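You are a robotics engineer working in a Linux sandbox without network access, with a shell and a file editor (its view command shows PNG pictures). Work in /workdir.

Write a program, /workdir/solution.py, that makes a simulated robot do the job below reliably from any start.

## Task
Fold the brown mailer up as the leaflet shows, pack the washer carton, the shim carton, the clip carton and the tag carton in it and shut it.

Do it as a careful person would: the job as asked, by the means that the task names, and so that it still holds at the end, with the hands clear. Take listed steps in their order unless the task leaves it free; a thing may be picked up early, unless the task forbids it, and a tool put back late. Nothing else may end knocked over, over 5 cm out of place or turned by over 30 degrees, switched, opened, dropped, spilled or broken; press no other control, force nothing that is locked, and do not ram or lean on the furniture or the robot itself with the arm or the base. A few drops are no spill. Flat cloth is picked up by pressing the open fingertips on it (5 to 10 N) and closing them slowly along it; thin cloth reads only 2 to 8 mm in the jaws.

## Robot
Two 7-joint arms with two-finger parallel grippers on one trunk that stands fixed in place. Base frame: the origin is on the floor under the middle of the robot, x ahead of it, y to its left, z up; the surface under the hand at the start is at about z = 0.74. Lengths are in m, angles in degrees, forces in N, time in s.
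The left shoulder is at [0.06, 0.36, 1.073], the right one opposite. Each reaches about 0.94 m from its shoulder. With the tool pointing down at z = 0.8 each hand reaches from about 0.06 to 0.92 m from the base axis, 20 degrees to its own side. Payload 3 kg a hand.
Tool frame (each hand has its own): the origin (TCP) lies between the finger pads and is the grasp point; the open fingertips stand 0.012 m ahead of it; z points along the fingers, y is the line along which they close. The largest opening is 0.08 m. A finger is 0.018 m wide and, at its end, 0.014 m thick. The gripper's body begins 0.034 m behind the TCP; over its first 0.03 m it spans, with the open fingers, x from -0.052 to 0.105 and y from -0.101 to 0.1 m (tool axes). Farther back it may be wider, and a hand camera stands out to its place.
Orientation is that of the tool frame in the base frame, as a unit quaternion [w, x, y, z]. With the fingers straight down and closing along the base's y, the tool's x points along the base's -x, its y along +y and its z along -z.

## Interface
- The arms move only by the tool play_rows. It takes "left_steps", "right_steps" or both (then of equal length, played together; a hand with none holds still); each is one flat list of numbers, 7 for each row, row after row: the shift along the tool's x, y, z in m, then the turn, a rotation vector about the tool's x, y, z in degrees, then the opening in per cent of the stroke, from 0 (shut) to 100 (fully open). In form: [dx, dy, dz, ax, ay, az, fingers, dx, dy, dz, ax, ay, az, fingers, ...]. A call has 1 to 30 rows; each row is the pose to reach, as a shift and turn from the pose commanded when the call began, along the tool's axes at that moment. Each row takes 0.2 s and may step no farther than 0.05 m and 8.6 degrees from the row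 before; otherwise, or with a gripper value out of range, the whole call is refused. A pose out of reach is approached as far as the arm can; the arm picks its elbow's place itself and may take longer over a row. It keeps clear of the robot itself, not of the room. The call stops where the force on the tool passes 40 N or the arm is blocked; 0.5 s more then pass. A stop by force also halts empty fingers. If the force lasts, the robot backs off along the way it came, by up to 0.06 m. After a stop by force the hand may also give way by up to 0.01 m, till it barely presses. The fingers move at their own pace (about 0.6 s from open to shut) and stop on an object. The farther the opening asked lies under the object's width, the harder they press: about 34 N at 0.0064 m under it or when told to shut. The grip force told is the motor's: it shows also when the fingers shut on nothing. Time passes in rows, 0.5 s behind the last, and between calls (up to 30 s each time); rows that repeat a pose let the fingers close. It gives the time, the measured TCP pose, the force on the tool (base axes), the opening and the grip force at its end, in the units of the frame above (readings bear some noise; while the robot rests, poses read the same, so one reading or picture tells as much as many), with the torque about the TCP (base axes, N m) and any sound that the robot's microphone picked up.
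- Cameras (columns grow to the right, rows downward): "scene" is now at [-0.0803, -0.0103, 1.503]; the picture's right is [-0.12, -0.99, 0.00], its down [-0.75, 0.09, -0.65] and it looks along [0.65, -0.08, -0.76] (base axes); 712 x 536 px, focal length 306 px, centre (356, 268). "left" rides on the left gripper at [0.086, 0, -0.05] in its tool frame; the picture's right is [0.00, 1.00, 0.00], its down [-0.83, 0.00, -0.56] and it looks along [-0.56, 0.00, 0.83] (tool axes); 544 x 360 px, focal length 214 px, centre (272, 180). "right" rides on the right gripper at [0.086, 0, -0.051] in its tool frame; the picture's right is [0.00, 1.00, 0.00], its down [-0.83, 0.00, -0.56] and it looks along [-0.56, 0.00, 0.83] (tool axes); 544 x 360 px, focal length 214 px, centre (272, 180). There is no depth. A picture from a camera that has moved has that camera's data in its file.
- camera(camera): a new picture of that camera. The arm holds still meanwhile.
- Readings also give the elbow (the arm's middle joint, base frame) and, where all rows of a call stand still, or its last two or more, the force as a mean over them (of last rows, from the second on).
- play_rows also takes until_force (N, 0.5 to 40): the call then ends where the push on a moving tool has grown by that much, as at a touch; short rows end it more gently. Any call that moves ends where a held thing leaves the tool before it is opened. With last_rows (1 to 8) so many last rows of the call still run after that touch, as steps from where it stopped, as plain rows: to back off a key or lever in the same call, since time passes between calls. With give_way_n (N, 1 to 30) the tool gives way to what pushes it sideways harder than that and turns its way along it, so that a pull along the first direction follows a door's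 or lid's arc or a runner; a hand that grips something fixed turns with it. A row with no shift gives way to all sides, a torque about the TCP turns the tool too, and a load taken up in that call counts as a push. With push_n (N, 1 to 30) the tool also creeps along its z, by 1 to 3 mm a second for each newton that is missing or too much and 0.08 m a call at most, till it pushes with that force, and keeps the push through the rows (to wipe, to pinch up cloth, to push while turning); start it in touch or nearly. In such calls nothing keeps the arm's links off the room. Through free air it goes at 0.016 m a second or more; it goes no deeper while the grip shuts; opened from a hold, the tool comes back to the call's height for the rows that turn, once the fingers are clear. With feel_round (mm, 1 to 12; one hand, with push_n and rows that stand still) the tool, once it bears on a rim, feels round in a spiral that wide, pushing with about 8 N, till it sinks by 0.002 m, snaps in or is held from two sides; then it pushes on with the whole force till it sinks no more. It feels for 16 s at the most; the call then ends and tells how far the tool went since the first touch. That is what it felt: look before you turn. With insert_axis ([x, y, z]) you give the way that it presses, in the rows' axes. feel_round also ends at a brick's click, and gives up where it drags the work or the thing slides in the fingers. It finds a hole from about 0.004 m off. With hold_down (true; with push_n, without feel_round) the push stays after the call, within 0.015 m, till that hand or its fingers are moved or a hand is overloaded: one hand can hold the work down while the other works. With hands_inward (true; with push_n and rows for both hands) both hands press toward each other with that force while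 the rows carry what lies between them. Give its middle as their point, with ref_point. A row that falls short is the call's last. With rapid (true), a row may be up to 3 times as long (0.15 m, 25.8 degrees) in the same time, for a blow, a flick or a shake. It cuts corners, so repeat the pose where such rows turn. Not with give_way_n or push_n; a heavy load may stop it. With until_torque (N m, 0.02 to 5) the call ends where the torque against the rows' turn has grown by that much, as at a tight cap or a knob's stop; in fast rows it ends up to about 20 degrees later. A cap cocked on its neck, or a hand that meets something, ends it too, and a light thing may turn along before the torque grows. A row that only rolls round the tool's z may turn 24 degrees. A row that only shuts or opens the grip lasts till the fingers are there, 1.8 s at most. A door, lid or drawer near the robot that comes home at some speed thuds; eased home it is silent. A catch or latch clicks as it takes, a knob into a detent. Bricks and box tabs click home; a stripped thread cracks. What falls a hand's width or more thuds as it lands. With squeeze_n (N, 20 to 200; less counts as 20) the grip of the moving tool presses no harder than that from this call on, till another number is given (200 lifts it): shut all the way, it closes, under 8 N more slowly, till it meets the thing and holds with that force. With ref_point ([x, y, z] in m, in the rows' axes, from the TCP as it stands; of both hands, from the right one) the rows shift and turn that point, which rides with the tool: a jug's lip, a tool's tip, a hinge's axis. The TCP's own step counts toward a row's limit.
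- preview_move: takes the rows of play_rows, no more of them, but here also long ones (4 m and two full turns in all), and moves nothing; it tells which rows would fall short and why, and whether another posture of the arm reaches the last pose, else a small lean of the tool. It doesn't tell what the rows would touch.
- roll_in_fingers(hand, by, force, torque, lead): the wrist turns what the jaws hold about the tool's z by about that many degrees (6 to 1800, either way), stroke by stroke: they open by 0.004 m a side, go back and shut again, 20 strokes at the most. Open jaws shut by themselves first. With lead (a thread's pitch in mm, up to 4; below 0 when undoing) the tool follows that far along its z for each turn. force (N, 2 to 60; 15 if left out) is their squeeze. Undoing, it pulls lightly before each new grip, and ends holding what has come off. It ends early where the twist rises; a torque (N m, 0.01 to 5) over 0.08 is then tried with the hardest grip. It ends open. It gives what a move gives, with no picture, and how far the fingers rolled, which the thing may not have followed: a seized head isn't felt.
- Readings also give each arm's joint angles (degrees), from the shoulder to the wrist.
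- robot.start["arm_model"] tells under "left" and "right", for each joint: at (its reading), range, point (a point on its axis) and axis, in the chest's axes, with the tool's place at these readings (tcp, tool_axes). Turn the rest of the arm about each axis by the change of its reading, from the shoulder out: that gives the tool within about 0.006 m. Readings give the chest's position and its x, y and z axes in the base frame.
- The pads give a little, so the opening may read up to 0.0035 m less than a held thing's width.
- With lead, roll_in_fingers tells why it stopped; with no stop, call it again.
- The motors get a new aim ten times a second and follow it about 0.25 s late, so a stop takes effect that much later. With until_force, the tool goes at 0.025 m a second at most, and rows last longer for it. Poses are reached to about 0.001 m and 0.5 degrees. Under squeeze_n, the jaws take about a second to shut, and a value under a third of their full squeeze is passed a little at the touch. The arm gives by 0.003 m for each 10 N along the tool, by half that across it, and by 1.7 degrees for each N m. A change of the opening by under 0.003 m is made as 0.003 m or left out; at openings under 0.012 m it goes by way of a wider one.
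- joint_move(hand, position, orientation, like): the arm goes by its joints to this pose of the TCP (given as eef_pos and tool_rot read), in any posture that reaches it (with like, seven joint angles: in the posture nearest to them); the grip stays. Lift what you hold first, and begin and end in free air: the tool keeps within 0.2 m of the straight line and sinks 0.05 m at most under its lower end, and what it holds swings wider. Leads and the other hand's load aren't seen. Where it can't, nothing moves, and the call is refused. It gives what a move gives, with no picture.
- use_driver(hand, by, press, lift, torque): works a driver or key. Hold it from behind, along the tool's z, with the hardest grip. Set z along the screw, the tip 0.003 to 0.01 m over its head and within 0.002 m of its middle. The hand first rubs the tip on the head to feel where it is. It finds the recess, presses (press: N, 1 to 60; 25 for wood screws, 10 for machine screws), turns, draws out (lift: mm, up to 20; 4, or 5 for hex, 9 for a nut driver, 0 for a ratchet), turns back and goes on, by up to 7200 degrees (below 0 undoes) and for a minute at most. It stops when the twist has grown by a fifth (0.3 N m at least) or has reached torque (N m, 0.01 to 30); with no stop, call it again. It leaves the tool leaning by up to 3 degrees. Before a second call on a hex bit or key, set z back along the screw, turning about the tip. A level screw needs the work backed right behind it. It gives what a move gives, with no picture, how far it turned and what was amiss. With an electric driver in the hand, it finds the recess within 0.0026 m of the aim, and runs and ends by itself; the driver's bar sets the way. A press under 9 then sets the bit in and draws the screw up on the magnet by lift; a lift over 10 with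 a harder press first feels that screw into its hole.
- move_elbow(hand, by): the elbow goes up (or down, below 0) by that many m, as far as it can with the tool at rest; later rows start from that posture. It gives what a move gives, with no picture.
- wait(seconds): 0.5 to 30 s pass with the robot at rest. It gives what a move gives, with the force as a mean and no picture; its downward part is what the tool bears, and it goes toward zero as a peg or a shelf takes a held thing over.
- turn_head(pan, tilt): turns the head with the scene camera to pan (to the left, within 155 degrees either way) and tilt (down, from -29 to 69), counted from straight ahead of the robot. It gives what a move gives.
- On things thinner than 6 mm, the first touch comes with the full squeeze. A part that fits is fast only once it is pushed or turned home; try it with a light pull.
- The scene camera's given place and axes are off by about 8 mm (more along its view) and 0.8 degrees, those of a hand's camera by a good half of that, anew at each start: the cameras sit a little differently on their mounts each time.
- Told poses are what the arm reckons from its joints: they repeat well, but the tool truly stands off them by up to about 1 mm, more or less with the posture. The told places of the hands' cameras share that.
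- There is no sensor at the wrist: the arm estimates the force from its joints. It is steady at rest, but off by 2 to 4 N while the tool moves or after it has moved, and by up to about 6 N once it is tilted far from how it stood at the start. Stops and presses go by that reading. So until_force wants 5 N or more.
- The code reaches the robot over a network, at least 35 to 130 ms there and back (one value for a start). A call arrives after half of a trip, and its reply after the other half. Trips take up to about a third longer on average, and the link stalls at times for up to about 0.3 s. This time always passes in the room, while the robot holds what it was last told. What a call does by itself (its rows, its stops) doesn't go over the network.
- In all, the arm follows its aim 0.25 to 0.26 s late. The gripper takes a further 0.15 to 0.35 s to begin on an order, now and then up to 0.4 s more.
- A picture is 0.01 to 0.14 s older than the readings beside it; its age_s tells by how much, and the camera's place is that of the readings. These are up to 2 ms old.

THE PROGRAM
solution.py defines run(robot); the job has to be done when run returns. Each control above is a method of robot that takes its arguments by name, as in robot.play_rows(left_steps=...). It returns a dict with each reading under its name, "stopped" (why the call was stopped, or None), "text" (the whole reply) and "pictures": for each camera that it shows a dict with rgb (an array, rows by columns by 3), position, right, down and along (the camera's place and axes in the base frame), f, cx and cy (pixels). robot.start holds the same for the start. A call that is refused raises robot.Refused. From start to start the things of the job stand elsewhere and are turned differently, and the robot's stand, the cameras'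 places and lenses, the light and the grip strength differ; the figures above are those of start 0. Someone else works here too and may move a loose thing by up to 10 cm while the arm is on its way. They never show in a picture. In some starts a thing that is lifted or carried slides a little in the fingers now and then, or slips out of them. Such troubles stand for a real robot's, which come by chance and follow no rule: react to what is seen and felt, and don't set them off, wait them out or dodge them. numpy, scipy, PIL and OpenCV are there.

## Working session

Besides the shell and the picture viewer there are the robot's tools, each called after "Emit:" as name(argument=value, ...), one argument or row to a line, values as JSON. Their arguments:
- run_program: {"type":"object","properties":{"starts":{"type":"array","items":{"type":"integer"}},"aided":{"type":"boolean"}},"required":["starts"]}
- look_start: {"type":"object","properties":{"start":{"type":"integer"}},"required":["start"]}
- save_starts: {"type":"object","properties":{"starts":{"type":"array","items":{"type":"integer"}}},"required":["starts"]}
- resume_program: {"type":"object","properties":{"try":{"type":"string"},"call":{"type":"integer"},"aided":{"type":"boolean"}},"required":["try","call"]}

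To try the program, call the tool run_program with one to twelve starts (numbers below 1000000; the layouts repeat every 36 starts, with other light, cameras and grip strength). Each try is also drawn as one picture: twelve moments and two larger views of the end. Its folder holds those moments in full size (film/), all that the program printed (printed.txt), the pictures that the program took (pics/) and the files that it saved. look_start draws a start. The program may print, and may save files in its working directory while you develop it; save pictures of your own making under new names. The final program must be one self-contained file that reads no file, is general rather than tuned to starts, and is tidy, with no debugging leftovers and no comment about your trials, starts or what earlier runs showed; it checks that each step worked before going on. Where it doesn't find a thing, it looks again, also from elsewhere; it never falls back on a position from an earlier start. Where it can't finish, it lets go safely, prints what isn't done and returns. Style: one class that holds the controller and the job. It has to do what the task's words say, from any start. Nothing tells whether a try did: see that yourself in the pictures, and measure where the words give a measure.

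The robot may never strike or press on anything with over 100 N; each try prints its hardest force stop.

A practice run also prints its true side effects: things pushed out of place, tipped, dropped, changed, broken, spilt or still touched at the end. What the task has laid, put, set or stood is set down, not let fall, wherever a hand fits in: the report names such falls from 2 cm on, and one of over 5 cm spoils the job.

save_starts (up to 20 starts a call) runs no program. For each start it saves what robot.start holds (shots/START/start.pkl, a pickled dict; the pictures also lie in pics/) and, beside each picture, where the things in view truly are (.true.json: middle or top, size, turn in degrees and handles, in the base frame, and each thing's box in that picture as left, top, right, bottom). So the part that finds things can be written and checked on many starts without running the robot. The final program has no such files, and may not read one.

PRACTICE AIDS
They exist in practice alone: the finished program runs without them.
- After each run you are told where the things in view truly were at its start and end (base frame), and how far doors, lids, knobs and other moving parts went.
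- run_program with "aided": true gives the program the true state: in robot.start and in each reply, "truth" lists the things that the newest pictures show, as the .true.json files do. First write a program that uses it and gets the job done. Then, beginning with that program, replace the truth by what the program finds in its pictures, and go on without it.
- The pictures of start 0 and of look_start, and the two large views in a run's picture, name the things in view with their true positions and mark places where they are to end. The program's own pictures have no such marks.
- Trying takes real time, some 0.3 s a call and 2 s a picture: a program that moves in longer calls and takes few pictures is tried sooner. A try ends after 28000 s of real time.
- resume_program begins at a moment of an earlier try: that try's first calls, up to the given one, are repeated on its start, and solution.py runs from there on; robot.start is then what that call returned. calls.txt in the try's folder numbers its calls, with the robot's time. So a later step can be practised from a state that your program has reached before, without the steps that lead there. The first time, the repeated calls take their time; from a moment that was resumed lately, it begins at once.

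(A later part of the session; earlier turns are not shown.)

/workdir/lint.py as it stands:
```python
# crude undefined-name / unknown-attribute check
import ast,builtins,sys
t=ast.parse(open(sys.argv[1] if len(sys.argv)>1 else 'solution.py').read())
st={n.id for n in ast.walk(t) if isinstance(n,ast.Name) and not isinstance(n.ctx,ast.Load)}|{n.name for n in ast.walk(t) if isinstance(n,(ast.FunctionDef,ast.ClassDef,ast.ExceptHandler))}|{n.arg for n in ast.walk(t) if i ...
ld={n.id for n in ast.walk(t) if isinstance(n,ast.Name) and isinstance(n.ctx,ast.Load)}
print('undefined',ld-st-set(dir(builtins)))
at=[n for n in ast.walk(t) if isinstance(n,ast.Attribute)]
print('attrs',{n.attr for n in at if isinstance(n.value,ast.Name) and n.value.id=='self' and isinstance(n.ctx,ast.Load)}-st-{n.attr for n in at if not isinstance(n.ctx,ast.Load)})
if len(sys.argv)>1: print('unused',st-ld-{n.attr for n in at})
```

```bash
cd /workdir && cat mk.sh && sh mk.sh x0; wc -l solution.py; python3 lint.py 2>&1 | tail -20; awk 'length>120' solution.py | wc -l; sed -n 1,420p solution.py
```

```text
# sh mk.sh x0 = final build; any other xN = dev build
cd /workdir/src
if [ $1 = x0 ]; then python3 - <<'PY'
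import glob,re
parts=[open(f).read().strip('\n') for f in sorted(glob.glob('[a-w]_*.py'))+['x0.py']]
s=parts[0]
for p in parts[1:]: s+=('\n\n' if p.startswith(' ') else '\n\n\n')+p
open('../solution.py','w').write(s+'\n')
PY
else cat [a-w]_*.py | sed 's/^        if agreeing < 24/        self.bare = np.sum(blue(inside)), agreeing\n&/' | cat - z_dev.py $1.py > ../solution.py; fi
python3 -c "import ast;ast.parse(open('/workdir/solution.py').read())"
1620 solution.py
undefined set()
attrs set()
1
"""Folds a roll-end mailer from its flat blank, packs four cartons in it and shuts it.

Lengths are in mm and angles in degrees. The mailer's frame has its origin on the table under
the middle of the floor panel, u to the right, v toward the lid and w up. A side is +1 for the
right hand and the right half of the mailer, -1 for the left.
"""
from collections import namedtuple
from contextlib import suppress
from functools import partial
from itertools import product

import cv2
import numpy as np
from scipy.optimize import least_squares, minimize
from scipy.spatial.transform import Rotation

Pose = namedtuple("Pose", "p R gap")
Panel = namedtuple("Panel", "parent pivot axis corners outward")
View = namedtuple("View", "camera eye axes focal centre tones")
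Carton = namedtuple("Carton", "p yaw size")
Grip = namedtuple("Grip", "side heading offset tilt width")

LEFT, RIGHT = -1, 1
HAND = {LEFT: "left", RIGHT: "right"}
X, Y, Z = np.eye(3)
TABLE = 740.0
STROKE = 80.0
TIP = np.array([0.0, 0.0, 12.0])
TCP = np.zeros(3)
SHOULDER = np.array([60.0, 360.0, 1073.0])
REACH = 780.0
LENS = np.array([86.0, 0.0, -50.0])

# How far off a hand camera's and the head camera's mount may be: three shifts, three turns.
CAMERAS = ("scene", "left", "right")
MOUNT_SPREAD = ([4, 4, 8, 0.5, 0.5, 0.5], [8, 8, 20, 0.8, 0.8, 0.8])

# Tones are log(red / blue) and log(green^2 / (red blue)), counted from those of the card.
BLUE = -0.69
WHITE = (-0.35, -0.08)
EDGE_WEIGHTS = np.array([4.0, 2.0, 6.0])
# A carton's colour: the span of directions from white in those two tones, and the least distance.
HUES = {"washer": (-14, 8, 0.55), "shim": (70, 130, 0.3), "clip": (-62, -20, 0.35), "tag": (23, 55, 0.55)}

# The table's map: rows run ahead, columns to the left.
CELL = 4.0
MAP = np.stack(np.meshgrid(np.arange(200, 1040, CELL), np.arange(-760, 760, CELL), [TABLE], indexing="ij"), -1)[:, :, 0]

# The mailer: half the card's thickness, half the floor's depth, wall height, lid length.
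SKIN, FLOOR, WALL, LID = 1.5, 59.0, 63.0, 115.0
# Each carton's place in the box: the hand's u and v, and how far the carton juts out toward the lid.
SLOTS = ((-35, 8, 13), (-35, -26, 4), (35, 8, 13), (35, -26, 4))
LABEL = np.array([53.0, 25.0, 18.0])
STANCES = np.array([[62.0, 36.0, 18.0], [62.0, 18.0, 36.0]])

# Joint angles that choose the arm's posture for each kind of work; both arms read alike.
POSTURE = {
    "rest": [-3, -22, 5, 152, 2, 48, 2],
    "down": [25, 15, 4, 125, 0, 45, 28],
    "across": [35, 20, 4, 125, 0, 40, -52],
    "fork": [45, 28, 5, 142, -118, 42, 75],
    "flank": [2, 25, 2, 125, 85, 70, 22],
    "flap": [5, 32, 2, 115, 80, 68, 45],
    "wall": [35, 17, 6, 149, -6, 15, -43],
    "clamp": [23, 19, 4, 140, 88, 34, -145],
}


class Setback(Exception):
    """A step did not go as planned."""


class Blocked(Setback):
    """A carried thing met something on its way down."""


def unit(vector):
    return np.asarray(vector, float) / np.linalg.norm(vector)


def cos_sin(angle):
    return np.cos(np.radians(angle)), np.sin(np.radians(angle))


def ray(angle):
    """The direction in the mailer's v-w plane that is raised from +v by this angle."""
    return np.array([0.0, *cos_sin(angle)])


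def turn(axis, angle):
    return Rotation.from_rotvec(np.radians(angle) * np.asarray(axis, float)).as_matrix()


def wrap(angle, period=360.0):
    return (angle + period / 2) % period - period / 2


def frame(z, x):
    """The tool axes with this z and with x as near to the given one as can be."""
    z = unit(z)
    x = unit(x - z * np.dot(x, z))
    return np.column_stack([x, np.cross(z, x), z])


def inward(side, tilt):
    """The direction that points down and, by the tilt, toward the mailer's middle from a side."""
    c, s = cos_sin(tilt)
    return np.array([-side * s, 0.0, -c])


def span(side, points):
    """The level distance of points from an arm's shoulder."""
    return np.linalg.norm((points - SHOULDER * (1, -side, 1))[..., :2], axis=-1)


def shifted(pose, by=TCP, gap=None):
    return Pose(pose.p + by, pose.R, pose.gap if gap is None else gap)


def on_lid(lean, u, along, inside=0.0):
    """A point given along and under the lid of the erected box, the lid at this angle from +v."""
    return np.array([u, FLOOR, WALL + SKIN]) + along * ray(lean) + inside * ray(lean + 90)


def part(name, side):
    return name + ("+" if side > 0 else "-")


def die_line():
    """The panels of the blank: each with its parent, its crease and its convex outline."""
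    def whole(*half):
        return [*half, *((-u, v) for u, v in reversed(half))]

    cuts = {
        "floor": (None, (0, 0), Y, whole((98, -59), (98, 59))),
        "front": ("floor", (0, -59), -Y, whole((95, -122), (95, -59))),
        "back": ("floor", (0, 59), Y, whole((95, 59), (95, 122))),
        "lid": ("back", (0, 122), Y, whole((87, 122), (87, 237))),
        "tuck": ("lid", (0, 237), Y, whole((82, 237), (82, 272), (79, 281), (72, 288), (62, 291.5))),
    }
    ear = [(95, 62), (148.5, 62), (148.5, 103), (123, 117.5), (95, 119.5)]
    wing = [(87, 123), (97, 125.5), (107, 131), (118, 141), (130, 155.5), (139.5, 171.5), (139.5, 209.5), (87, 228)]
    tab = [(227.5, 19), (231, 22), (231, 39), (227.5, 42)]
    for side in HAND:
        for name, parent, crease, outline in (
                ("front ear", "front", 95, [(u, -v) for u, v in ear]),
                ("back ear", "back", 95, ear),
                ("wing", "lid", 87, wing),
                ("side", "floor", 98, [(98, -60), (161, -60), (161, 60), (98, 60)]),
                ("rim", part("side", side), 161, [(161, -56), (168, -56), (168, 56), (161, 56)]),
                ("lining", part("rim", side), 168, [(168, -56), (227.5, -53), (227.5, 53), (168, 56)]),
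                ("front tab", part("lining", side), 227.5, [(u, -v) for u, v in tab]),
                ("back tab", part("lining", side), 227.5, tab)):
            cuts[part(name, side)] = (parent, (side * crease, 0), side * X, [(side * u, v) for u, v in outline])
    panels = {}
    for name, (parent, crease, reach, outline) in cuts.items():
        corners = np.column_stack([outline, np.full(len(outline), SKIN)])
        runs = np.roll(corners, -1, axis=0) - corners
        outward = np.cross(runs, Z) / np.linalg.norm(runs, axis=1, keepdims=True)
        outward *= np.sign(outward[0] @ (corners[0] - corners.mean(axis=0)))
        panels[name] = Panel(parent, np.array([*crease, SKIN]), np.cross(reach, Z), corners, outward)
    return panels


PANELS = die_line()
FLAT = dict.fromkeys(PANELS, 0.0)


def lineage(name):
    """A panel and those that it hangs on, down to the floor."""
    return [name, *lineage(PANELS[name].parent)] if name else []


def placings(fold):
    """Turn and shift of each panel, from the flat blank to the mailer with these crease angles."""
    placed = {}
    for name, panel in PANELS.items():
        R, t = placed.get(panel.parent, (np.eye(3), np.zeros(3)))
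        spin = turn(panel.axis, fold[name])
        placed[name] = R @ spin, t + R @ (panel.pivot - spin @ panel.pivot)
    return placed


def rim_points(name, pitch=5.0):
    """Points round a panel on both of its faces, with the normals of the cut and of the face there."""
    panel, found = PANELS[name], []
    for a, b, outward in zip(panel.corners, np.roll(panel.corners, -1, axis=0), panel.outward):
        count = int(np.linalg.norm(b - a) / pitch)
        found += [(a + (i + 1) / (count + 1) * (b - a) + SKIN * face, outward, face)
                  for i in range(count) for face in (Z, -Z)]
    return np.array(found).transpose(1, 0, 2)


RIMS = {name: rim_points(name) for name in PANELS}


def first_card(eye, points, placed, skip=None):
    """How far along the way from the eye to each point the first panel lies (1 is at the point)."""
    first = np.full(len(points), np.inf)
    for name, panel in PANELS.items():
        if name == skip:
            continue
        R, t = placed[name]
        start, ways = (eye - t) @ R, (points - eye) @ R
        share = (SKIN - start[2]) / np.where(np.abs(ways[:, 2]) < 1e-9, 1e-9, ways[:, 2])
        beyond = (start + share[:, None] * ways) @ panel.outward.T - np.sum(panel.corners * panel.outward, axis=1)
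        first = np.where((share > 0) & (beyond.max(axis=1) < 1), np.minimum(first, share), first)
    return first


def contour(name, eye, placed):
    """The points of a panel's rim that bound it as seen from the eye, and the way out of it at each."""
    R, t = placed[name]
    points, cuts, faces = RIMS[name]
    sight = points - (eye - t) @ R
    bounding = np.sum(sight * cuts, axis=1) * np.sum(sight * faces, axis=1) < 0
    out = np.cross(sight, np.cross(cuts, faces))
    out *= (np.sign(np.sum(out * (cuts + faces), axis=1)) / np.linalg.norm(out, axis=1))[:, None]
    return points[bounding] @ R.T + t, out[bounding] @ R.T


def silhouette(eye, fold, panels):
    """The points where the mailer's outline stands against its background, and the way out at each."""
    placed = placings(fold)
    points, out = map(np.concatenate, zip(*(contour(name, eye, placed) for name in panels)))
    clear = np.isinf(first_card(eye, points + 2.5 * out, placed))
    clear &= np.isinf(first_card(eye, points + 6 * out, placed))
    return points[clear], out[clear]


def visible_contour(eye, placed, panels):
    """The points of these panels' rims that the eye sees and that no other panel continues."""
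    found = []
    for name in panels:
        points, out = contour(name, eye, placed)
        seen = (first_card(eye, points, placed, name) > 1) & (first_card(eye, points + 3 * out, placed, name) > 1.03)
        found.append((points[seen], out[seen]))
    return map(np.concatenate, zip(*found))


def project(view, points):
    local = (points - view.eye) @ view.axes
    return view.centre + view.focal * local[..., :2] / np.maximum(local[..., 2:], 1.0)


def cast(view, pixels, height):
    """Where the rays of these pixels meet a level plane."""
    rays = np.concatenate([(pixels - view.centre) / view.focal, np.ones_like(pixels[..., :1])], -1) @ view.axes.T
    return view.eye + rays * (height - view.eye[2]) / np.minimum(rays[..., 2:], -1e-3)


def sample(image, pixels):
    """The image's values at a two-dimensional array of pixel positions; NaN outside it."""
    pixels = np.clip(pixels, -50, 5000).astype(np.float32)
    return cv2.remap(image, pixels[..., 0], pixels[..., 1], cv2.INTER_LINEAR,
                     borderMode=cv2.BORDER_CONSTANT, borderValue=(np.nan,) * 4)


def remounted(view, error):
    """The view with its camera shifted and turned in its own axes."""
    return view._replace(eye=view.eye + view.axes @ error[:3], axes=view.axes @ turn(error[3:], 1))


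def cuboid(carton):
    """The eight corners of a carton; its place is the middle of its underside."""
    signs = np.array([(a, b, c) for a in (-0.5, 0.5) for b in (-0.5, 0.5) for c in (0, 1)])
    return carton.p + (signs * carton.size) @ turn(Z, carton.yaw).T


def coloured(tones, name, strength=1.0):
    warmth, green = tones[..., 0] - WHITE[0], tones[..., 1] - WHITE[1]
    low, high, least = HUES[name]
    hue = np.degrees(np.arctan2(green, warmth))
    return (low < hue) & (hue < high) & (np.hypot(warmth, green) > least * strength) & (tones[..., 2] > 3)


def blue(tones):
    return (np.abs(tones[..., 0] - BLUE) < 0.2) & (np.abs(tones[..., 1] + 0.07) < 0.2)


def pale(tones):
    near = np.linalg.norm(tones[..., :2] - WHITE, axis=2) < 0.17
    return cv2.morphologyEx(near.astype(np.uint8), cv2.MORPH_OPEN, np.ones((3, 3), np.uint8)) > 0


def blob_hulls(own, label):
    """The outline of each patch of a colour, once alone and once with the pale parts that it touches."""
    for mask in (own, own | label):
        count, blobs = cv2.connectedComponents(cv2.dilate(mask.astype(np.uint8), np.ones((5, 5), np.uint8)))
        for blob in np.flatnonzero(np.bincount(blobs[own], minlength=count) > 30):
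            pixels = np.argwhere((blobs == blob) & mask)[:, None, ::-1] + 0.6 * np.array([X, -X, Y, -Y])[:, :2]
            yield cv2.convexHull(pixels.reshape(-1, 2).astype(np.float32))


def fit_cuboid(view, hull, start):
    """Shifts and turns a carton till its picture covers the outline. Tells the overlap and the carton."""
    def placed(values):
        return start._replace(p=np.array([*values[:2], start.p[2]]), yaw=values[2])

    def mismatch(values):
        model = cv2.convexHull(project(view, cuboid(placed(values))).astype(np.float32))
        shared = cv2.intersectConvexConvex(hull, model)[0]
        return -shared / (cv2.contourArea(hull) + cv2.contourArea(model) - shared)

    first = min(((*start.p[:2], start.yaw + extra) for extra in range(0, 180, 30)), key=mismatch)
    simplex = first + np.vstack([np.zeros(3), np.diag([4, 4, 10])])
    fit = minimize(mismatch, first, method="Nelder-Mead", options={"initial_simplex": simplex, "xatol": 0.1})
    return -fit.fun, placed(fit.x)


def coloured_border(view, carton, labelled):
    """Points on a carton's outline and on its label's, and the step in the picture toward its colour at each."""
    points, steps = [], []
    rings = [(cuboid(carton), 2.0), (cuboid(carton._replace(size=LABEL))[1::2], -2.0)]
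    for corners, inwards in rings[:1 + labelled]:
        ring = corners[cv2.convexHull(project(view, corners).astype(np.float32), returnPoints=False)[:, 0]]
        for a, b in zip(ring, np.roll(ring, -1, axis=0)):
            count, run = int(np.linalg.norm(b - a) / 4), unit(project(view, b) - project(view, a))
            points += list(np.linspace(a, b, count + 2)[1:-1])
            steps += [inwards * np.array([-run[1], run[0]])] * count
    return np.array(points), np.array(steps)


def fit_border(view, tinge, carton, labelled):
    """Shifts and turns a carton onto the edges of its colour. Tells the share found, less a doubt, and the carton."""
    for shift, swivel, count in ((18, 15, 23), (2, 2, 9)):
        points, steps = coloured_border(view, carton, labelled)
        shifts = np.array([(x, y, 0) for x, y in product(np.linspace(-shift, shift, count), repeat=2)])
        yaws = np.linspace(-swivel, swivel, 11)
        scores = []
        for yaw in yaws:
            pixels = project(view, (points - carton.p) @ turn(Z, yaw).T + carton.p + shifts[:, None])
            rise = np.nan_to_num(sample(tinge, pixels + steps) - sample(tinge, pixels - steps))
            scores.append(np.tanh(rise / 0.15).mean(axis=1))
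        score = np.max(scores)
        best, spot = np.nonzero(np.array(scores) >= score - 0.02)
        carton = carton._replace(p=carton.p + shifts[spot].mean(axis=0), yaw=carton.yaw + yaws[best].mean())
    return score - (0.0 if labelled else 0.2), carton


def trace_carton(name, view, carton):
    """The best fit of a carton near its expected place: label up, label down or on its side."""
    tinge = view.tones[..., :2] @ np.float32(cos_sin(np.mean(HUES[name][:2])))
    return max((fit_border(view, tinge, carton._replace(size=STANCES[stance]), labelled)
                for stance, labelled in ((0, True), (0, False), (1, False))), key=lambda fit: fit[0])


def painted(shapes, margin=0.0):
    """The cells of the table's map that these convex shapes cover, widened by a margin."""
    covered = np.zeros(MAP.shape[:2], np.uint8)
    for shape in shapes:
        cells = (np.asarray(shape)[:, 1::-1] - MAP[0, 0, 1::-1]) / CELL
        cv2.fillConvexPoly(covered, cv2.convexHull(np.round(8 * cells).astype(np.int32)), 1, shift=3)
    return cv2.distanceTransform(1 - covered, cv2.DIST_L2, 5) <= margin / CELL


def widened(cells, ahead, aside):
    kernel = np.ones((2 * int(ahead / CELL) + 1, 2 * int(aside / CELL) + 1), np.uint8)
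    return cv2.dilate(cells.astype(np.uint8), kernel) > 0


def outlines(fold, origin, yaw):
    """The corners of every panel, for a mailer at this place."""
    return [origin + (PANELS[name].corners @ R.T + t) @ turn(Z, yaw).T for name, (R, t) in placings(fold).items()]


def shadow(view, points):
    """The spots of the table that these points hide in a view."""
    return cast(view, project(view, points), TABLE)


class MailerJob:
    def __init__(self, robot):
        self.robot = robot
        self.reading = robot.start
        self.sounds = ""
        self.goal = {side: self.measured(side) for side in HAND}
        self.origin, self.yaw = np.array([600.0, 0.0, TABLE]), -90.0
        self.fold = dict(FLAT)
        self.hold = None
        self.edge = self.left = self.bench = self.free = None
        self.mount = {camera: np.zeros(6) for camera in CAMERAS}
        self.tint = {camera: np.array([0.43, 0.11, 0.0]) for camera in CAMERAS}
        self.cartons = {}
        self.slot = 0
        self.locked = []

    # ------------------------------------------------------------------ moving

    def measured(self, side):
        hand = HAND[side]
        w, x, y, z = self.reading[hand + "_tool_rot"]
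        return Pose(1000 * np.array(self.reading[hand + "_eef_pos"]),
                    Rotation.from_quat([x, y, z, w]).as_matrix(),
                    min(STROKE, 1000 * self.reading[hand + "_gripper_width"]))

    def force(self, side):
        return np.array(self.reading[HAND[side] + "_wrist_force"])

    def call(self, control, **arguments):
        try:
            reply = getattr(self.robot, control)(**arguments)
        except self.robot.Refused as refusal:
            raise Setback(f"{control} was refused: {refusal}") from None
        self.reading = {**self.reading, **reply}
        self.sounds += str(reply.get("heard") or "")
        return reply

    def wait(self, seconds):
        self.call("wait", seconds=seconds)

    def adopt(self, sides):
        """After a stop the robot counts its rows from where the hands stand."""
        for side in sides:
            self.goal[side] = shifted(self.measured(side), gap=self.goal[side].gap)

    def rows(self, ways, step, twist):
        """Cuts the hands' ways into rows that bring them to their way points together."""
        rows = []
        last = {side: self.goal[side] for side in ways}
```

```bash
cd /workdir && sed -n 420,860p solution.py
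```

```text
        last = {side: self.goal[side] for side in ways}
        for i in range(max(map(len, ways.values()))):
            aim = {side: way[min(i, len(way) - 1)] for side, way in ways.items()}
            spin = {side: Rotation.from_matrix(last[side].R.T @ aim[side].R).as_rotvec(degrees=True)
                    for side in ways}
            need = max(max(np.linalg.norm(aim[side].p - last[side].p) / step,
                           np.linalg.norm(spin[side]) / twist) for side in ways)
            count = max(1, int(np.ceil(need - 1e-6)))
            for share in np.arange(1, count + 1) / count:
                rows.append({side: Pose(last[side].p + share * (aim[side].p - last[side].p),
                                        last[side].R @ turn(spin[side], share), aim[side].gap)
                             for side in ways})
            last = aim
        return rows

    def move(self, ways, step=30, twist=8, dwell=0, carrying=False, **options):
        """Moves each hand through its poses. Tells whether a touch (until_force) ended the move."""
        ways = {side: way if isinstance(way, list) else [way] for side, way in ways.items()}
        rows = self.rows(ways, step, twist)
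        rows += rows[-1:] * dwell
        while rows:
            batch, rows = rows[:30], rows[30:]
            steps = {}
            for side in ways:
                p, R, _ = self.goal[side]
                steps[HAND[side] + "_steps"] = [float(value) for row in batch for value in (
                    *R.T @ (row[side].p - p) / 1000,
                    *Rotation.from_matrix(R.T @ row[side].R).as_rotvec(degrees=True),
                    np.clip(100 * row[side].gap / STROKE, 0, 100))]
            reply = self.call("play_rows", **steps, **options)
            self.goal.update(batch[-1])
            why = str(reply["stopped"] or "")
            short = [key for key in reply if "out of reach" in key]
            if not why and not short:
                continue
            self.adopt(HAND if "limit" in why else ways)
            if "held thing" in why and not carrying:
                at = next(int(key.split()[3]) for key in reply if key.startswith("stopped in row"))
                rest = batch[at - 1:] + rows
                rows = self.rows({side: [row[side] for row in rest] for side in ways}, 50, 8.5)
            elif "until_force" in options and why and "limit" not in why:
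                return True
            else:
                raise Setback(why or f"{short[0]}: {reply[short[0]]}")
        return False

    def jaws(self, side, gap, **options):
        """Opens or shuts one hand where it stands and tells the opening reached."""
        self.move({side: shifted(self.goal[side], gap=gap)}, dwell=5, **options)
        return self.measured(side).gap

    def swing(self, side, pose, posture):
        """Takes a hand through free air to a pose, with the arm in the named posture."""
        x, y, z, w = Rotation.from_matrix(pose.R).as_quat()
        reply = self.call("joint_move", hand=HAND[side], position=[float(c) for c in pose.p / 1000],
                          orientation=[float(c) for c in (w, x, y, z)], like=POSTURE[posture])
        self.adopt([side])
        if reply["stopped"]:
            raise Setback(str(reply["stopped"]))

    def check_pinch(self, side, what, least=1.2, most=5.0):
        if not least < self.measured(side).gap < most:
            raise Setback(f"the {what} is not in the {HAND[side]} hand")

    def withdraw(self, side):
        """Lets go of whatever a hand is at and draws it out backward."""
        if self.goal[side].p[2] < TABLE + 270:
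            self.jaws(side, min(STROKE, max(self.measured(side).gap + 8, 20)), squeeze_n=200)
            with suppress(Setback):
                self.move({side: shifted(self.goal[side], self.goal[side].R @ (-80 * Z))}, step=12)

    def lift_clear(self, side, height=235.0):
        """Lifts a hand straight up or, where the arm cannot do that, up and toward the middle of its reach."""
        here = self.goal[side]
        if here.p[2] < TABLE + height - 5:
            raised = shifted(here, (TABLE + height - here.p[2]) * Z)
            try:
                self.move({side: raised}, step=40)
            except Setback:
                self.move({side: shifted(raised, 90 * np.sign(450 - raised.p[0]) * X)}, step=40)

    def rest(self, *sides):
        """Lifts the hands and parks them to the sides, out of the head camera's view."""
        for side in sides or HAND:
            here = self.goal[side]
            parked = Pose(np.array([380.0, -side * 400.0, TABLE + 310]), frame(-Z, -X), here.gap)
            if np.linalg.norm(here.p - parked.p) < 5:
                continue
            self.lift_clear(side)
            self.swing(side, parked, "rest")

    # ------------------------------------------------------------------ the mailer's frame

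    @property
    def axes(self):
        return turn(Z, self.yaw)

    def local(self, point):
        return (point - self.origin) @ self.axes

    def world(self, uvw):
        return self.origin + np.asarray(uvw, float) @ self.axes.T

    def at(self, uvw, z, x, gap, point=TIP):
        """The hand pose that puts a point of the tool at uvw, all given in the mailer's frame."""
        R = self.axes @ frame(z, x)
        return Pose(self.world(uvw) - R @ point, R, gap)

    # ------------------------------------------------------------------ seeing

    def look(self, camera):
        return self.view_of(camera, self.call("camera", camera=camera)["pictures"][camera])

    def view_of(self, camera, picture):
        """A picture as tones (warmth and greenness, counted from the card's, and brightness)."""
        smooth = cv2.GaussianBlur(picture["rgb"].astype(np.float32), (0, 0), 0.6)
        red, green, blue = np.log(smooth + 4).transpose(2, 0, 1)
        tones = np.dstack([red - blue, 2 * green - red - blue, green]) - self.tint[camera]
        view = View(camera, 1000 * np.array(picture["position"]),
                    np.column_stack([picture[axis] for axis in ("right", "down", "along")]), picture["f"],
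                    np.array([picture["cx"], picture["cy"]]) - 0.5, tones.astype(np.float32))
        return remounted(view, self.mount[camera])

    def across(self, view, points, out, offsets):
        """Pixels and normals of outline points, and the tones on short lines across the outline there."""
        pixels = project(view, self.world(points))
        normals = project(view, self.world(points + out)) - pixels
        normals /= np.linalg.norm(normals, axis=1, keepdims=True) + 1e-9
        return pixels, normals, sample(view.tones, pixels[:, None] + offsets[:, None] * normals[:, None])

    def outline_edges(self, view, reach, panels):
        """Pairs points of the mailer's outline with the nearest step from card to table in the view."""
        points, out = silhouette(self.local(view.eye), self.fold, panels)
        offsets = np.arange(-reach - 3, reach + 3.6, 0.5)
        pixels, normals, tones = self.across(view, points, out, offsets)
        warmth = tones[..., 0]
        level = np.lib.stride_tricks.sliding_window_view(warmth, 3, axis=1).mean(axis=2)
        inside, outside = level[:, :-11], level[:, 11:]
        middle = (np.minimum(inside, 0.1) + outside) / 2
        before, after = warmth[:, 6:-7] - middle, warmth[:, 7:-6] - middle
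        step = (before > 0) & (after <= 0) & (inside > -0.22) & (np.abs(outside - BLUE) < 0.18)
        spot = np.where(step, offsets[6:-7] + 0.5 * before / np.maximum(before - after, 1e-6), np.inf)
        spot = spot[np.arange(len(spot)), np.abs(spot).argmin(axis=1)]
        found = np.isfinite(spot)
        return points[found], normals[found], pixels[found] + spot[found, None] * normals[found]

    def fit_mailer(self, views, panels=tuple(PANELS), reaches=(14, 7, 3, 2), calibrate=False):
        """Fits the mailer's place to its outline in the views, and if asked the cameras' mounts too.

        Tells how many points of the outline then agree with each view.
        """
        cameras = sorted({view.camera for view in views}) if calibrate else []
        spread = np.array([MOUNT_SPREAD[camera == "scene"] for camera in cameras]).ravel()
        guess = np.array([*self.origin[:2], self.yaw, *np.zeros(len(spread))])

        def seen(values):
            errors = dict(zip(cameras, values[3:].reshape(-1, 6)))
            return [remounted(view, errors[view.camera]) for view in views] if calibrate else views

        def misses(values):
            origin, axes = np.array([*values[:2], TABLE]), turn(Z, values[2])
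            return [np.sum((project(view, points @ axes.T + origin) - targets) * normals, axis=1)
                    for view, (points, normals, targets) in zip(seen(values), pairs)]

        for reach in reaches:
            pairs = [self.outline_edges(view, reach, panels) for view in seen(guess)]
            last = guess[:3]
            guess = least_squares(
                lambda values: np.concatenate([*misses(values), values[3:] / spread, (values[:3] - last) / 10]),
                guess, loss="cauchy", f_scale=reach / 3).x
            self.origin, self.yaw = np.array([*guess[:2], TABLE]), guess[2]
        for camera, error in zip(cameras, guess[3:].reshape(-1, 6)):
            self.mount[camera] = self.mount[camera] + error
        return [int(np.sum(np.abs(miss) < 1.2)) for miss in misses(guess)]

    def locate(self, views):
        """Measures the mailer's place by the panels whose angles are sure. Tells how far it was off."""
        origin, yaw = self.origin, self.yaw
        sure = {name for name, (R, _) in placings(self.fold).items() if R[2, 2] > 0.9999 or name in self.locked}
        agreeing = sum(self.fit_mailer(views, sure, reaches=(10, 5, 3, 2)))
        inside = np.concatenate([self.across(view, *silhouette(self.local(view.eye), self.fold, sure),
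                                             np.array([-4.0]))[2][:, 0] for view in views])
        if agreeing < 24 or np.sum(blue(inside)) > agreeing / 5:
            self.origin, self.yaw = origin, yaw
            raise Setback("the mailer is not where it should be")
        if self.hold:
            self.check_pinch(self.hold[0], "front wall")
            u, v, w = self.local(self.measured(self.hold[0]).p)
            self.hold = (self.hold[0], u, np.hypot(v + FLOOR, w - SKIN) - 0.3)
        return np.linalg.norm(self.origin - origin) + 2 * abs(wrap(self.yaw - yaw))

    def confirm_place(self, views, within):
        """Checks by a coarser look that the mailer still lies where it was measured."""
        measured = self.origin, self.yaw, self.hold
        if self.locate(views) > within:
            raise Setback("the mailer has been moved")
        self.origin, self.yaw, self.hold = measured

    def inspect(self, side):
        """Looks down at the mailer from one side."""
        self.lift_clear(side, 130)
        self.swing(side, self.flank(side, 225, 30, 170, self.goal[side].gap), "flank")
        return self.look(HAND[side])

    def size_up(self, *sides):
        """Measures the mailer's place from these sides, or else from both and from the head. Gives the views."""
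        views = [self.inspect(side) for side in sides or HAND]
        if not sides:
            views.append(self.look("scene"))
        self.locate(views)
        return views

    def edge_evidence(self, views, fold, panels):
        """How well the rims of these panels, creased so, lie on edges in the views with card inside them."""
        placed, total = placings(fold), 0.0
        for view in views:
            points, out = visible_contour(self.local(view.eye), placed, panels)
            if len(points):
                tones = self.across(view, points, out, np.arange(-3.0, 3.1))[2]
                steps = np.linalg.norm((tones[:, 2:] - tones[:, :-2]) * EDGE_WEIGHTS, axis=2)
                total += np.nansum(np.minimum(steps, 1)[:, 1:4] @ (0.25, 0.5, 0.25) - 0.45 - (tones[:, 0, 0] < -0.3))
        return total

    def read_folds(self, views, choices):
        """Measures creases together, each from a choice of angles. Tells the angle of the first."""
        moved = [name for name in PANELS if choices.keys() & lineage(name)]
        folds = ({**self.fold, **dict(zip(choices, angles))} for angles in product(*choices.values()))
        self.fold = max(folds, key=lambda fold: self.edge_evidence(views, fold, moved))
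        return self.fold[next(iter(choices))]

    # ------------------------------------------------------------------ surveying the table

    def peek(self, side, eye, z, x, posture):
        """Takes a hand's camera to a place and looks."""
        R = frame(z, x)
        self.swing(side, Pose(np.asarray(eye) - R @ LENS, R, self.goal[side].gap), posture)
        return self.look(HAND[side])

    def match_mailer(self, view):
        """Slides and turns the mailer's outline over the table's map. Tells the best score and its place."""
        warmth, green, _ = sample(view.tones, project(view, MAP)).transpose(2, 0, 1)
        middle = (np.abs(MAP[..., 0] - 620) < 160) & (np.abs(MAP[..., 1]) < 400)
        warmth += BLUE - np.nanpercentile(warmth[middle], 20)
        card = (np.abs(warmth) < 0.25) & (np.abs(green) < 0.3)
        votes = card.astype(np.float32) - (np.abs(warmth - BLUE) < 0.2)
        row, column, half = len(MAP) // 2, len(MAP[0]) // 2, int(330 / CELL)
        yaws = range(-180, 180, 4) if self.edge is None else self.yaw + np.arange(-72, 73, 4)
        lids = {self.fold["lid"], 55, 90} if self.fold["wing-"] > 80 else {self.fold["lid"]}
        matches = []
        for yaw, lid in product(yaws, lids):
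            shapes = [shadow(view, corners) + MAP[row, column] - self.origin
                      for corners in outlines({**self.fold, "lid": lid}, self.origin, yaw)]
            pattern = 3.0 * painted(shapes) - 2.0 * painted(shapes, 24)
            pattern = pattern[row - half:row + half + 1, column - half:column + half + 1].astype(np.float32)
            scores = cv2.filter2D(votes, -1, pattern, borderType=cv2.BORDER_CONSTANT) / np.abs(pattern).sum()
            matches.append((scores.max(), MAP[np.unravel_index(scores.argmax(), scores.shape)], float(yaw)))
        return max(matches, key=lambda match: match[0])

    def find_mailer(self):
        """Looks for the mailer all over the table, turning the head if need be. Gives the view."""
        self.rest()
        for pan, tilt in ((0, 52), (20, 48), (-20, 48), (0, 40)):
            self.call("turn_head", pan=pan, tilt=tilt)
            scene = self.look("scene")
            score, origin, yaw = self.match_mailer(scene)
            if score > 0.45:
                self.origin, self.yaw = origin, yaw
                return scene
        raise Setback("the mailer is not to be seen")

    def balance(self, view):
        """Takes the colour of the blank's floor as this camera's zero."""
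        spots = self.world([[(u, v, 3) for u in range(-70, 71, 10)] for v in range(-40, 181, 10)])
        tint = np.nanmedian(sample(view.tones, project(view, spots)), axis=(0, 1)) * [1, 1, 0]
        self.tint[view.camera] = self.tint[view.camera] + np.nan_to_num(tint)
        return view._replace(tones=view.tones - np.nan_to_num(tint).astype(np.float32))

    def blue_cells(self, view, spots=MAP):
        return blue(sample(cv2.GaussianBlur(view.tones, (0, 0), 0.7), project(view, spots)))

    def front_edge(self, view, near, within):
        """How far ahead of the robot the blue table top begins."""
        xs, ys = np.arange(near - within, near + within, 0.5), self.origin[1] + np.arange(-300, 300, 4.0)
        share = self.blue_cells(view, np.stack(np.meshgrid(xs, ys, [TABLE], indexing="ij"), -1)[:, :, 0]).mean(axis=1)
        at = int(np.argmax(share[24:] - share[:-24]))
        return float(np.interp((share[at] + share[at + 24]) / 2, np.maximum.accumulate(share[at:at + 25]),
                               xs[at:at + 25]))

    def survey(self):
        """Finds the blank, the table's edge and the cartons, and calibrates the cameras on the blank."""
        views = [self.balance(self.find_mailer())]
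        self.move({side: shifted(self.goal[side], gap=STROKE) for side in HAND}, dwell=3)
        middle, edge = self.world((0, 85, 0)), self.front_edge(views[0], 420, 140) + 20
        for side in HAND:
            views.append(self.balance(self.peek(side, middle + (-210, -side * 40, 290), -Z, -X, "down")))
            views.append(self.peek(side, middle + (-30, -side * 220, 290), -Z, -side * Y, "across"))
            views.append(self.peek(side, (edge + 80, middle[1] - side * 60, TABLE + 300), -0.56 * X - 0.83 * Z, -X, "down"))
            self.rest(side)
        before = dict(self.mount)
        if min(self.fit_mailer(views, calibrate=True)) < 60:
            self.mount = before
            raise Setback("the views of the flat mailer disagree")
        views = [remounted(view, self.mount[view.camera] - before[view.camera]) for view in views]
        self.edge = np.mean([self.front_edge(view, edge, 50) for view in views[3::3]])
        self.map_table(views)

    def map_table(self, views):
        """Notes where the cartons are, which part of the table is free, and where to work."""
        bare = self.blue_cells(views[0])
        self.left = MAP[0, bare[np.abs(MAP[:, 0, 0] - self.edge - 200) < 190].mean(axis=0) > 0.3, 1].max()
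        for name in HUES:
            found = max((self.spot_carton(name, view) for view in views[1:]), key=lambda pair: pair[0])
            if found[0] < 0.75:
                self.search_carton(name)
            else:
                self.cartons[name] = found[1]
        shadows = [shadow(views[0], cuboid(carton)) for carton in self.cartons.values()]
        free = bare | painted(outlines(self.fold, self.origin, self.yaw) + shadows, 14)
        self.free = ~widened(~widened(free, 4, 4), 4, 4) & (MAP[..., 0] > self.edge + 4) & (MAP[..., 1] < self.left)

        def crowding(y):
            needed = painted([[(self.edge + ahead, y + aside) for ahead in (12, 275) for aside in (-376, 356)]])
            return np.sum(needed & ~self.free) + abs(y) / 8

        self.bench = min(range(-150, 151, 5), key=crowding)

    def spot_carton(self, name, view):
        """The best match for the named carton in a view, as a share of overlap and the carton's pose."""
        own, label = coloured(view.tones, name), pale(view.tones)
        known, best = self.cartons.get(name), (0.0, None)
        for hull in blob_hulls(own, label):
            (x, y), sizes, angle = cv2.minAreaRect(cast(view, hull[:, 0], TABLE + 9)[:, :2].astype(np.float32))
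            near = known is not None and np.hypot(*(known.p[:2] - (x, y))) < 150
            on_table = 0 < x - self.edge < 480 and -650 < y < self.left
            if not (50 < max(sizes) < 130 and min(sizes) > 16 and (on_table or near)):
                continue
            inside = cv2.fillConvexPoly(np.zeros(label.shape, np.uint8), np.round(hull).astype(np.int32), 1) > 0
            labelled = label[inside].mean() > 0.1
            if own[inside].mean() < 0.17 or not (labelled or near):
                continue
            for size in STANCES[:1] if known is None else STANCES:
                overlap, carton = fit_cuboid(view, hull, Carton(np.array([x, y, TABLE]), angle, size))
                overlap -= 0.06 * (not labelled)
                if overlap > best[0]:
                    best = overlap, carton
        return best

    def note_carton(self, name, view):
        """Notes where a carton lies if this view shows it. Tells whether it does."""
        overlap, carton = self.spot_carton(name, view)
        if overlap > 0.7:
            self.cartons[name] = carton
        return overlap > 0.7

    def search_carton(self, name):
        """Looks in the box, then over the table from one place after another, till the carton is found."""
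        known = self.cartons.get(name)
        if self.locked and self.lies_inside(name):
            self.cartons[name] = known._replace(p=self.origin)
            return
        places = [(self.edge + ahead, aside) for ahead in (120, 300) for aside in (260, -260, 80, -80, 420, -420)]
        if known is not None:
            places.sort(key=lambda place: np.hypot(*(known.p[:2] - place)))
            places.insert(0, known.p[:2])
        for x, y in places:
            side = LEFT if y > 0 else RIGHT
            self.rest(-side)
            self.lift_clear(side, 290)
            eye = (np.clip(x - 130, 300, 660), y, TABLE + 340)
            if self.note_carton(name, self.peek(side, eye, -Z, -X, "down")):
                return
        raise Setback(f"the {name} carton is not to be seen")

    # ------------------------------------------------------------------ bringing the blank to the edge

    def corner_grip(self, side, back, clear, height):
        """Shut fingers standing in the inner corner between a side panel and an ear."""
        return self.at((side * (163.5 + clear), back * (69.5 + clear), height), -Z, -Y, 0)

    def slide_blank(self, origin, yaw):
        """Cages the flat blank by two opposite inner corners and slides it over the table."""
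        lean = 1 if wrap(self.yaw + 90) + wrap(yaw + 90) < 0 else -1

        def both(clear, heights):
            return {side: self.corner_grip(side, side * lean, clear, heights[side]) for side in HAND}

        for side, pose in both(9, dict.fromkeys(HAND, 200)).items():
            self.swing(side, pose, "down")
        self.move(both(9, dict.fromkeys(HAND, 70)))
        self.confirm_place([self.look(hand) for hand in HAND.values()], 5)
        self.move(both(9, dict.fromkeys(HAND, 5)), step=18)
        self.move(both(9, dict.fromkeys(HAND, -2)), step=0.6, dwell=2)
        heights = {side: self.measured(side).p[2] - TIP[2] - TABLE + 0.8 for side in HAND}
        if max(heights.values()) > 2.6:
            raise Setback("a finger landed on something beside the blank")
        self.move(both(9, heights), dwell=1)
        self.move(both(0, heights), step=2, dwell=1)
        start, start_yaw = self.origin, self.yaw
        ways = {side: [] for side in HAND}
        for share in np.linspace(0, 1, 13)[1:]:
            self.origin = start + share * (origin - start)
            self.yaw = start_yaw + share * wrap(yaw - start_yaw)
            for side, pose in both(0, heights).items():
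                ways[side].append(pose)
        self.move(ways, step=7, twist=2.5, dwell=1)
        self.move(both(6, heights), step=3)
        self.move(both(6, dict.fromkeys(HAND, 150)))
        if self.locate([self.look(hand) for hand in HAND.values()]) > 15:
            raise Setback("the flat mailer did not follow the fingers")

    # ------------------------------------------------------------------ front wall

    def front_grip(self, angle, lift=0.0, gap=0.0, hold=None):
        """A hand pinching the front wall from its free edge, the wall standing at this angle."""
        side, u, d = hold or self.hold
        return self.at(np.array([u, -FLOOR, SKIN + lift]) + d * ray(180 - angle),
                       ray(-angle), side * X, gap, TCP)

    def front_fork(self, angle, slant, depth, gap, over):
        """Open jaws slanted over the free edge of the front wall, which stands at this angle."""
        edge = np.array([-60, -FLOOR, SKIN]) + WALL * ray(180 - angle) - SKIN * ray(90 - angle)
        tip = edge + (gap / 2 - over) * ray(90 - slant) + depth * ray(-slant)
        return self.at(tip, ray(-slant), -X, gap)

    def fork_front(self):
        """Takes the front wall, which hangs over the table's edge, with the left hand."""
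        self.rest(LEFT)
        ready = self.front_fork(0, 44, -28, 54, -12)
        self.swing(LEFT, shifted(ready, 130 * Z), "fork")
        self.move({LEFT: ready})
        self.confirm_place([self.look("right")], 8)
        self.move({LEFT: [self.front_fork(0, 48, depth, 54, over) for depth, over in ((-8, 10), (8, 10), (22, 8))]},
                  step=8)
        self.move({LEFT: self.front_fork(3, 24, 23, 50, 4)}, twist=5)
        self.move({LEFT: self.front_fork(10, 24, 24, 20, 3)}, step=10)
        hold = (LEFT, -60.0, 49.0)
        self.move({LEFT: [self.front_fork(18, 24, 25, 10, 1), self.front_grip(24, hold=hold)]}, step=5, dwell=4)
        self.check_pinch(LEFT, "front wall")
        self.hold, self.fold["front"] = hold, 24.0
        self.locate([self.look("right")])
```

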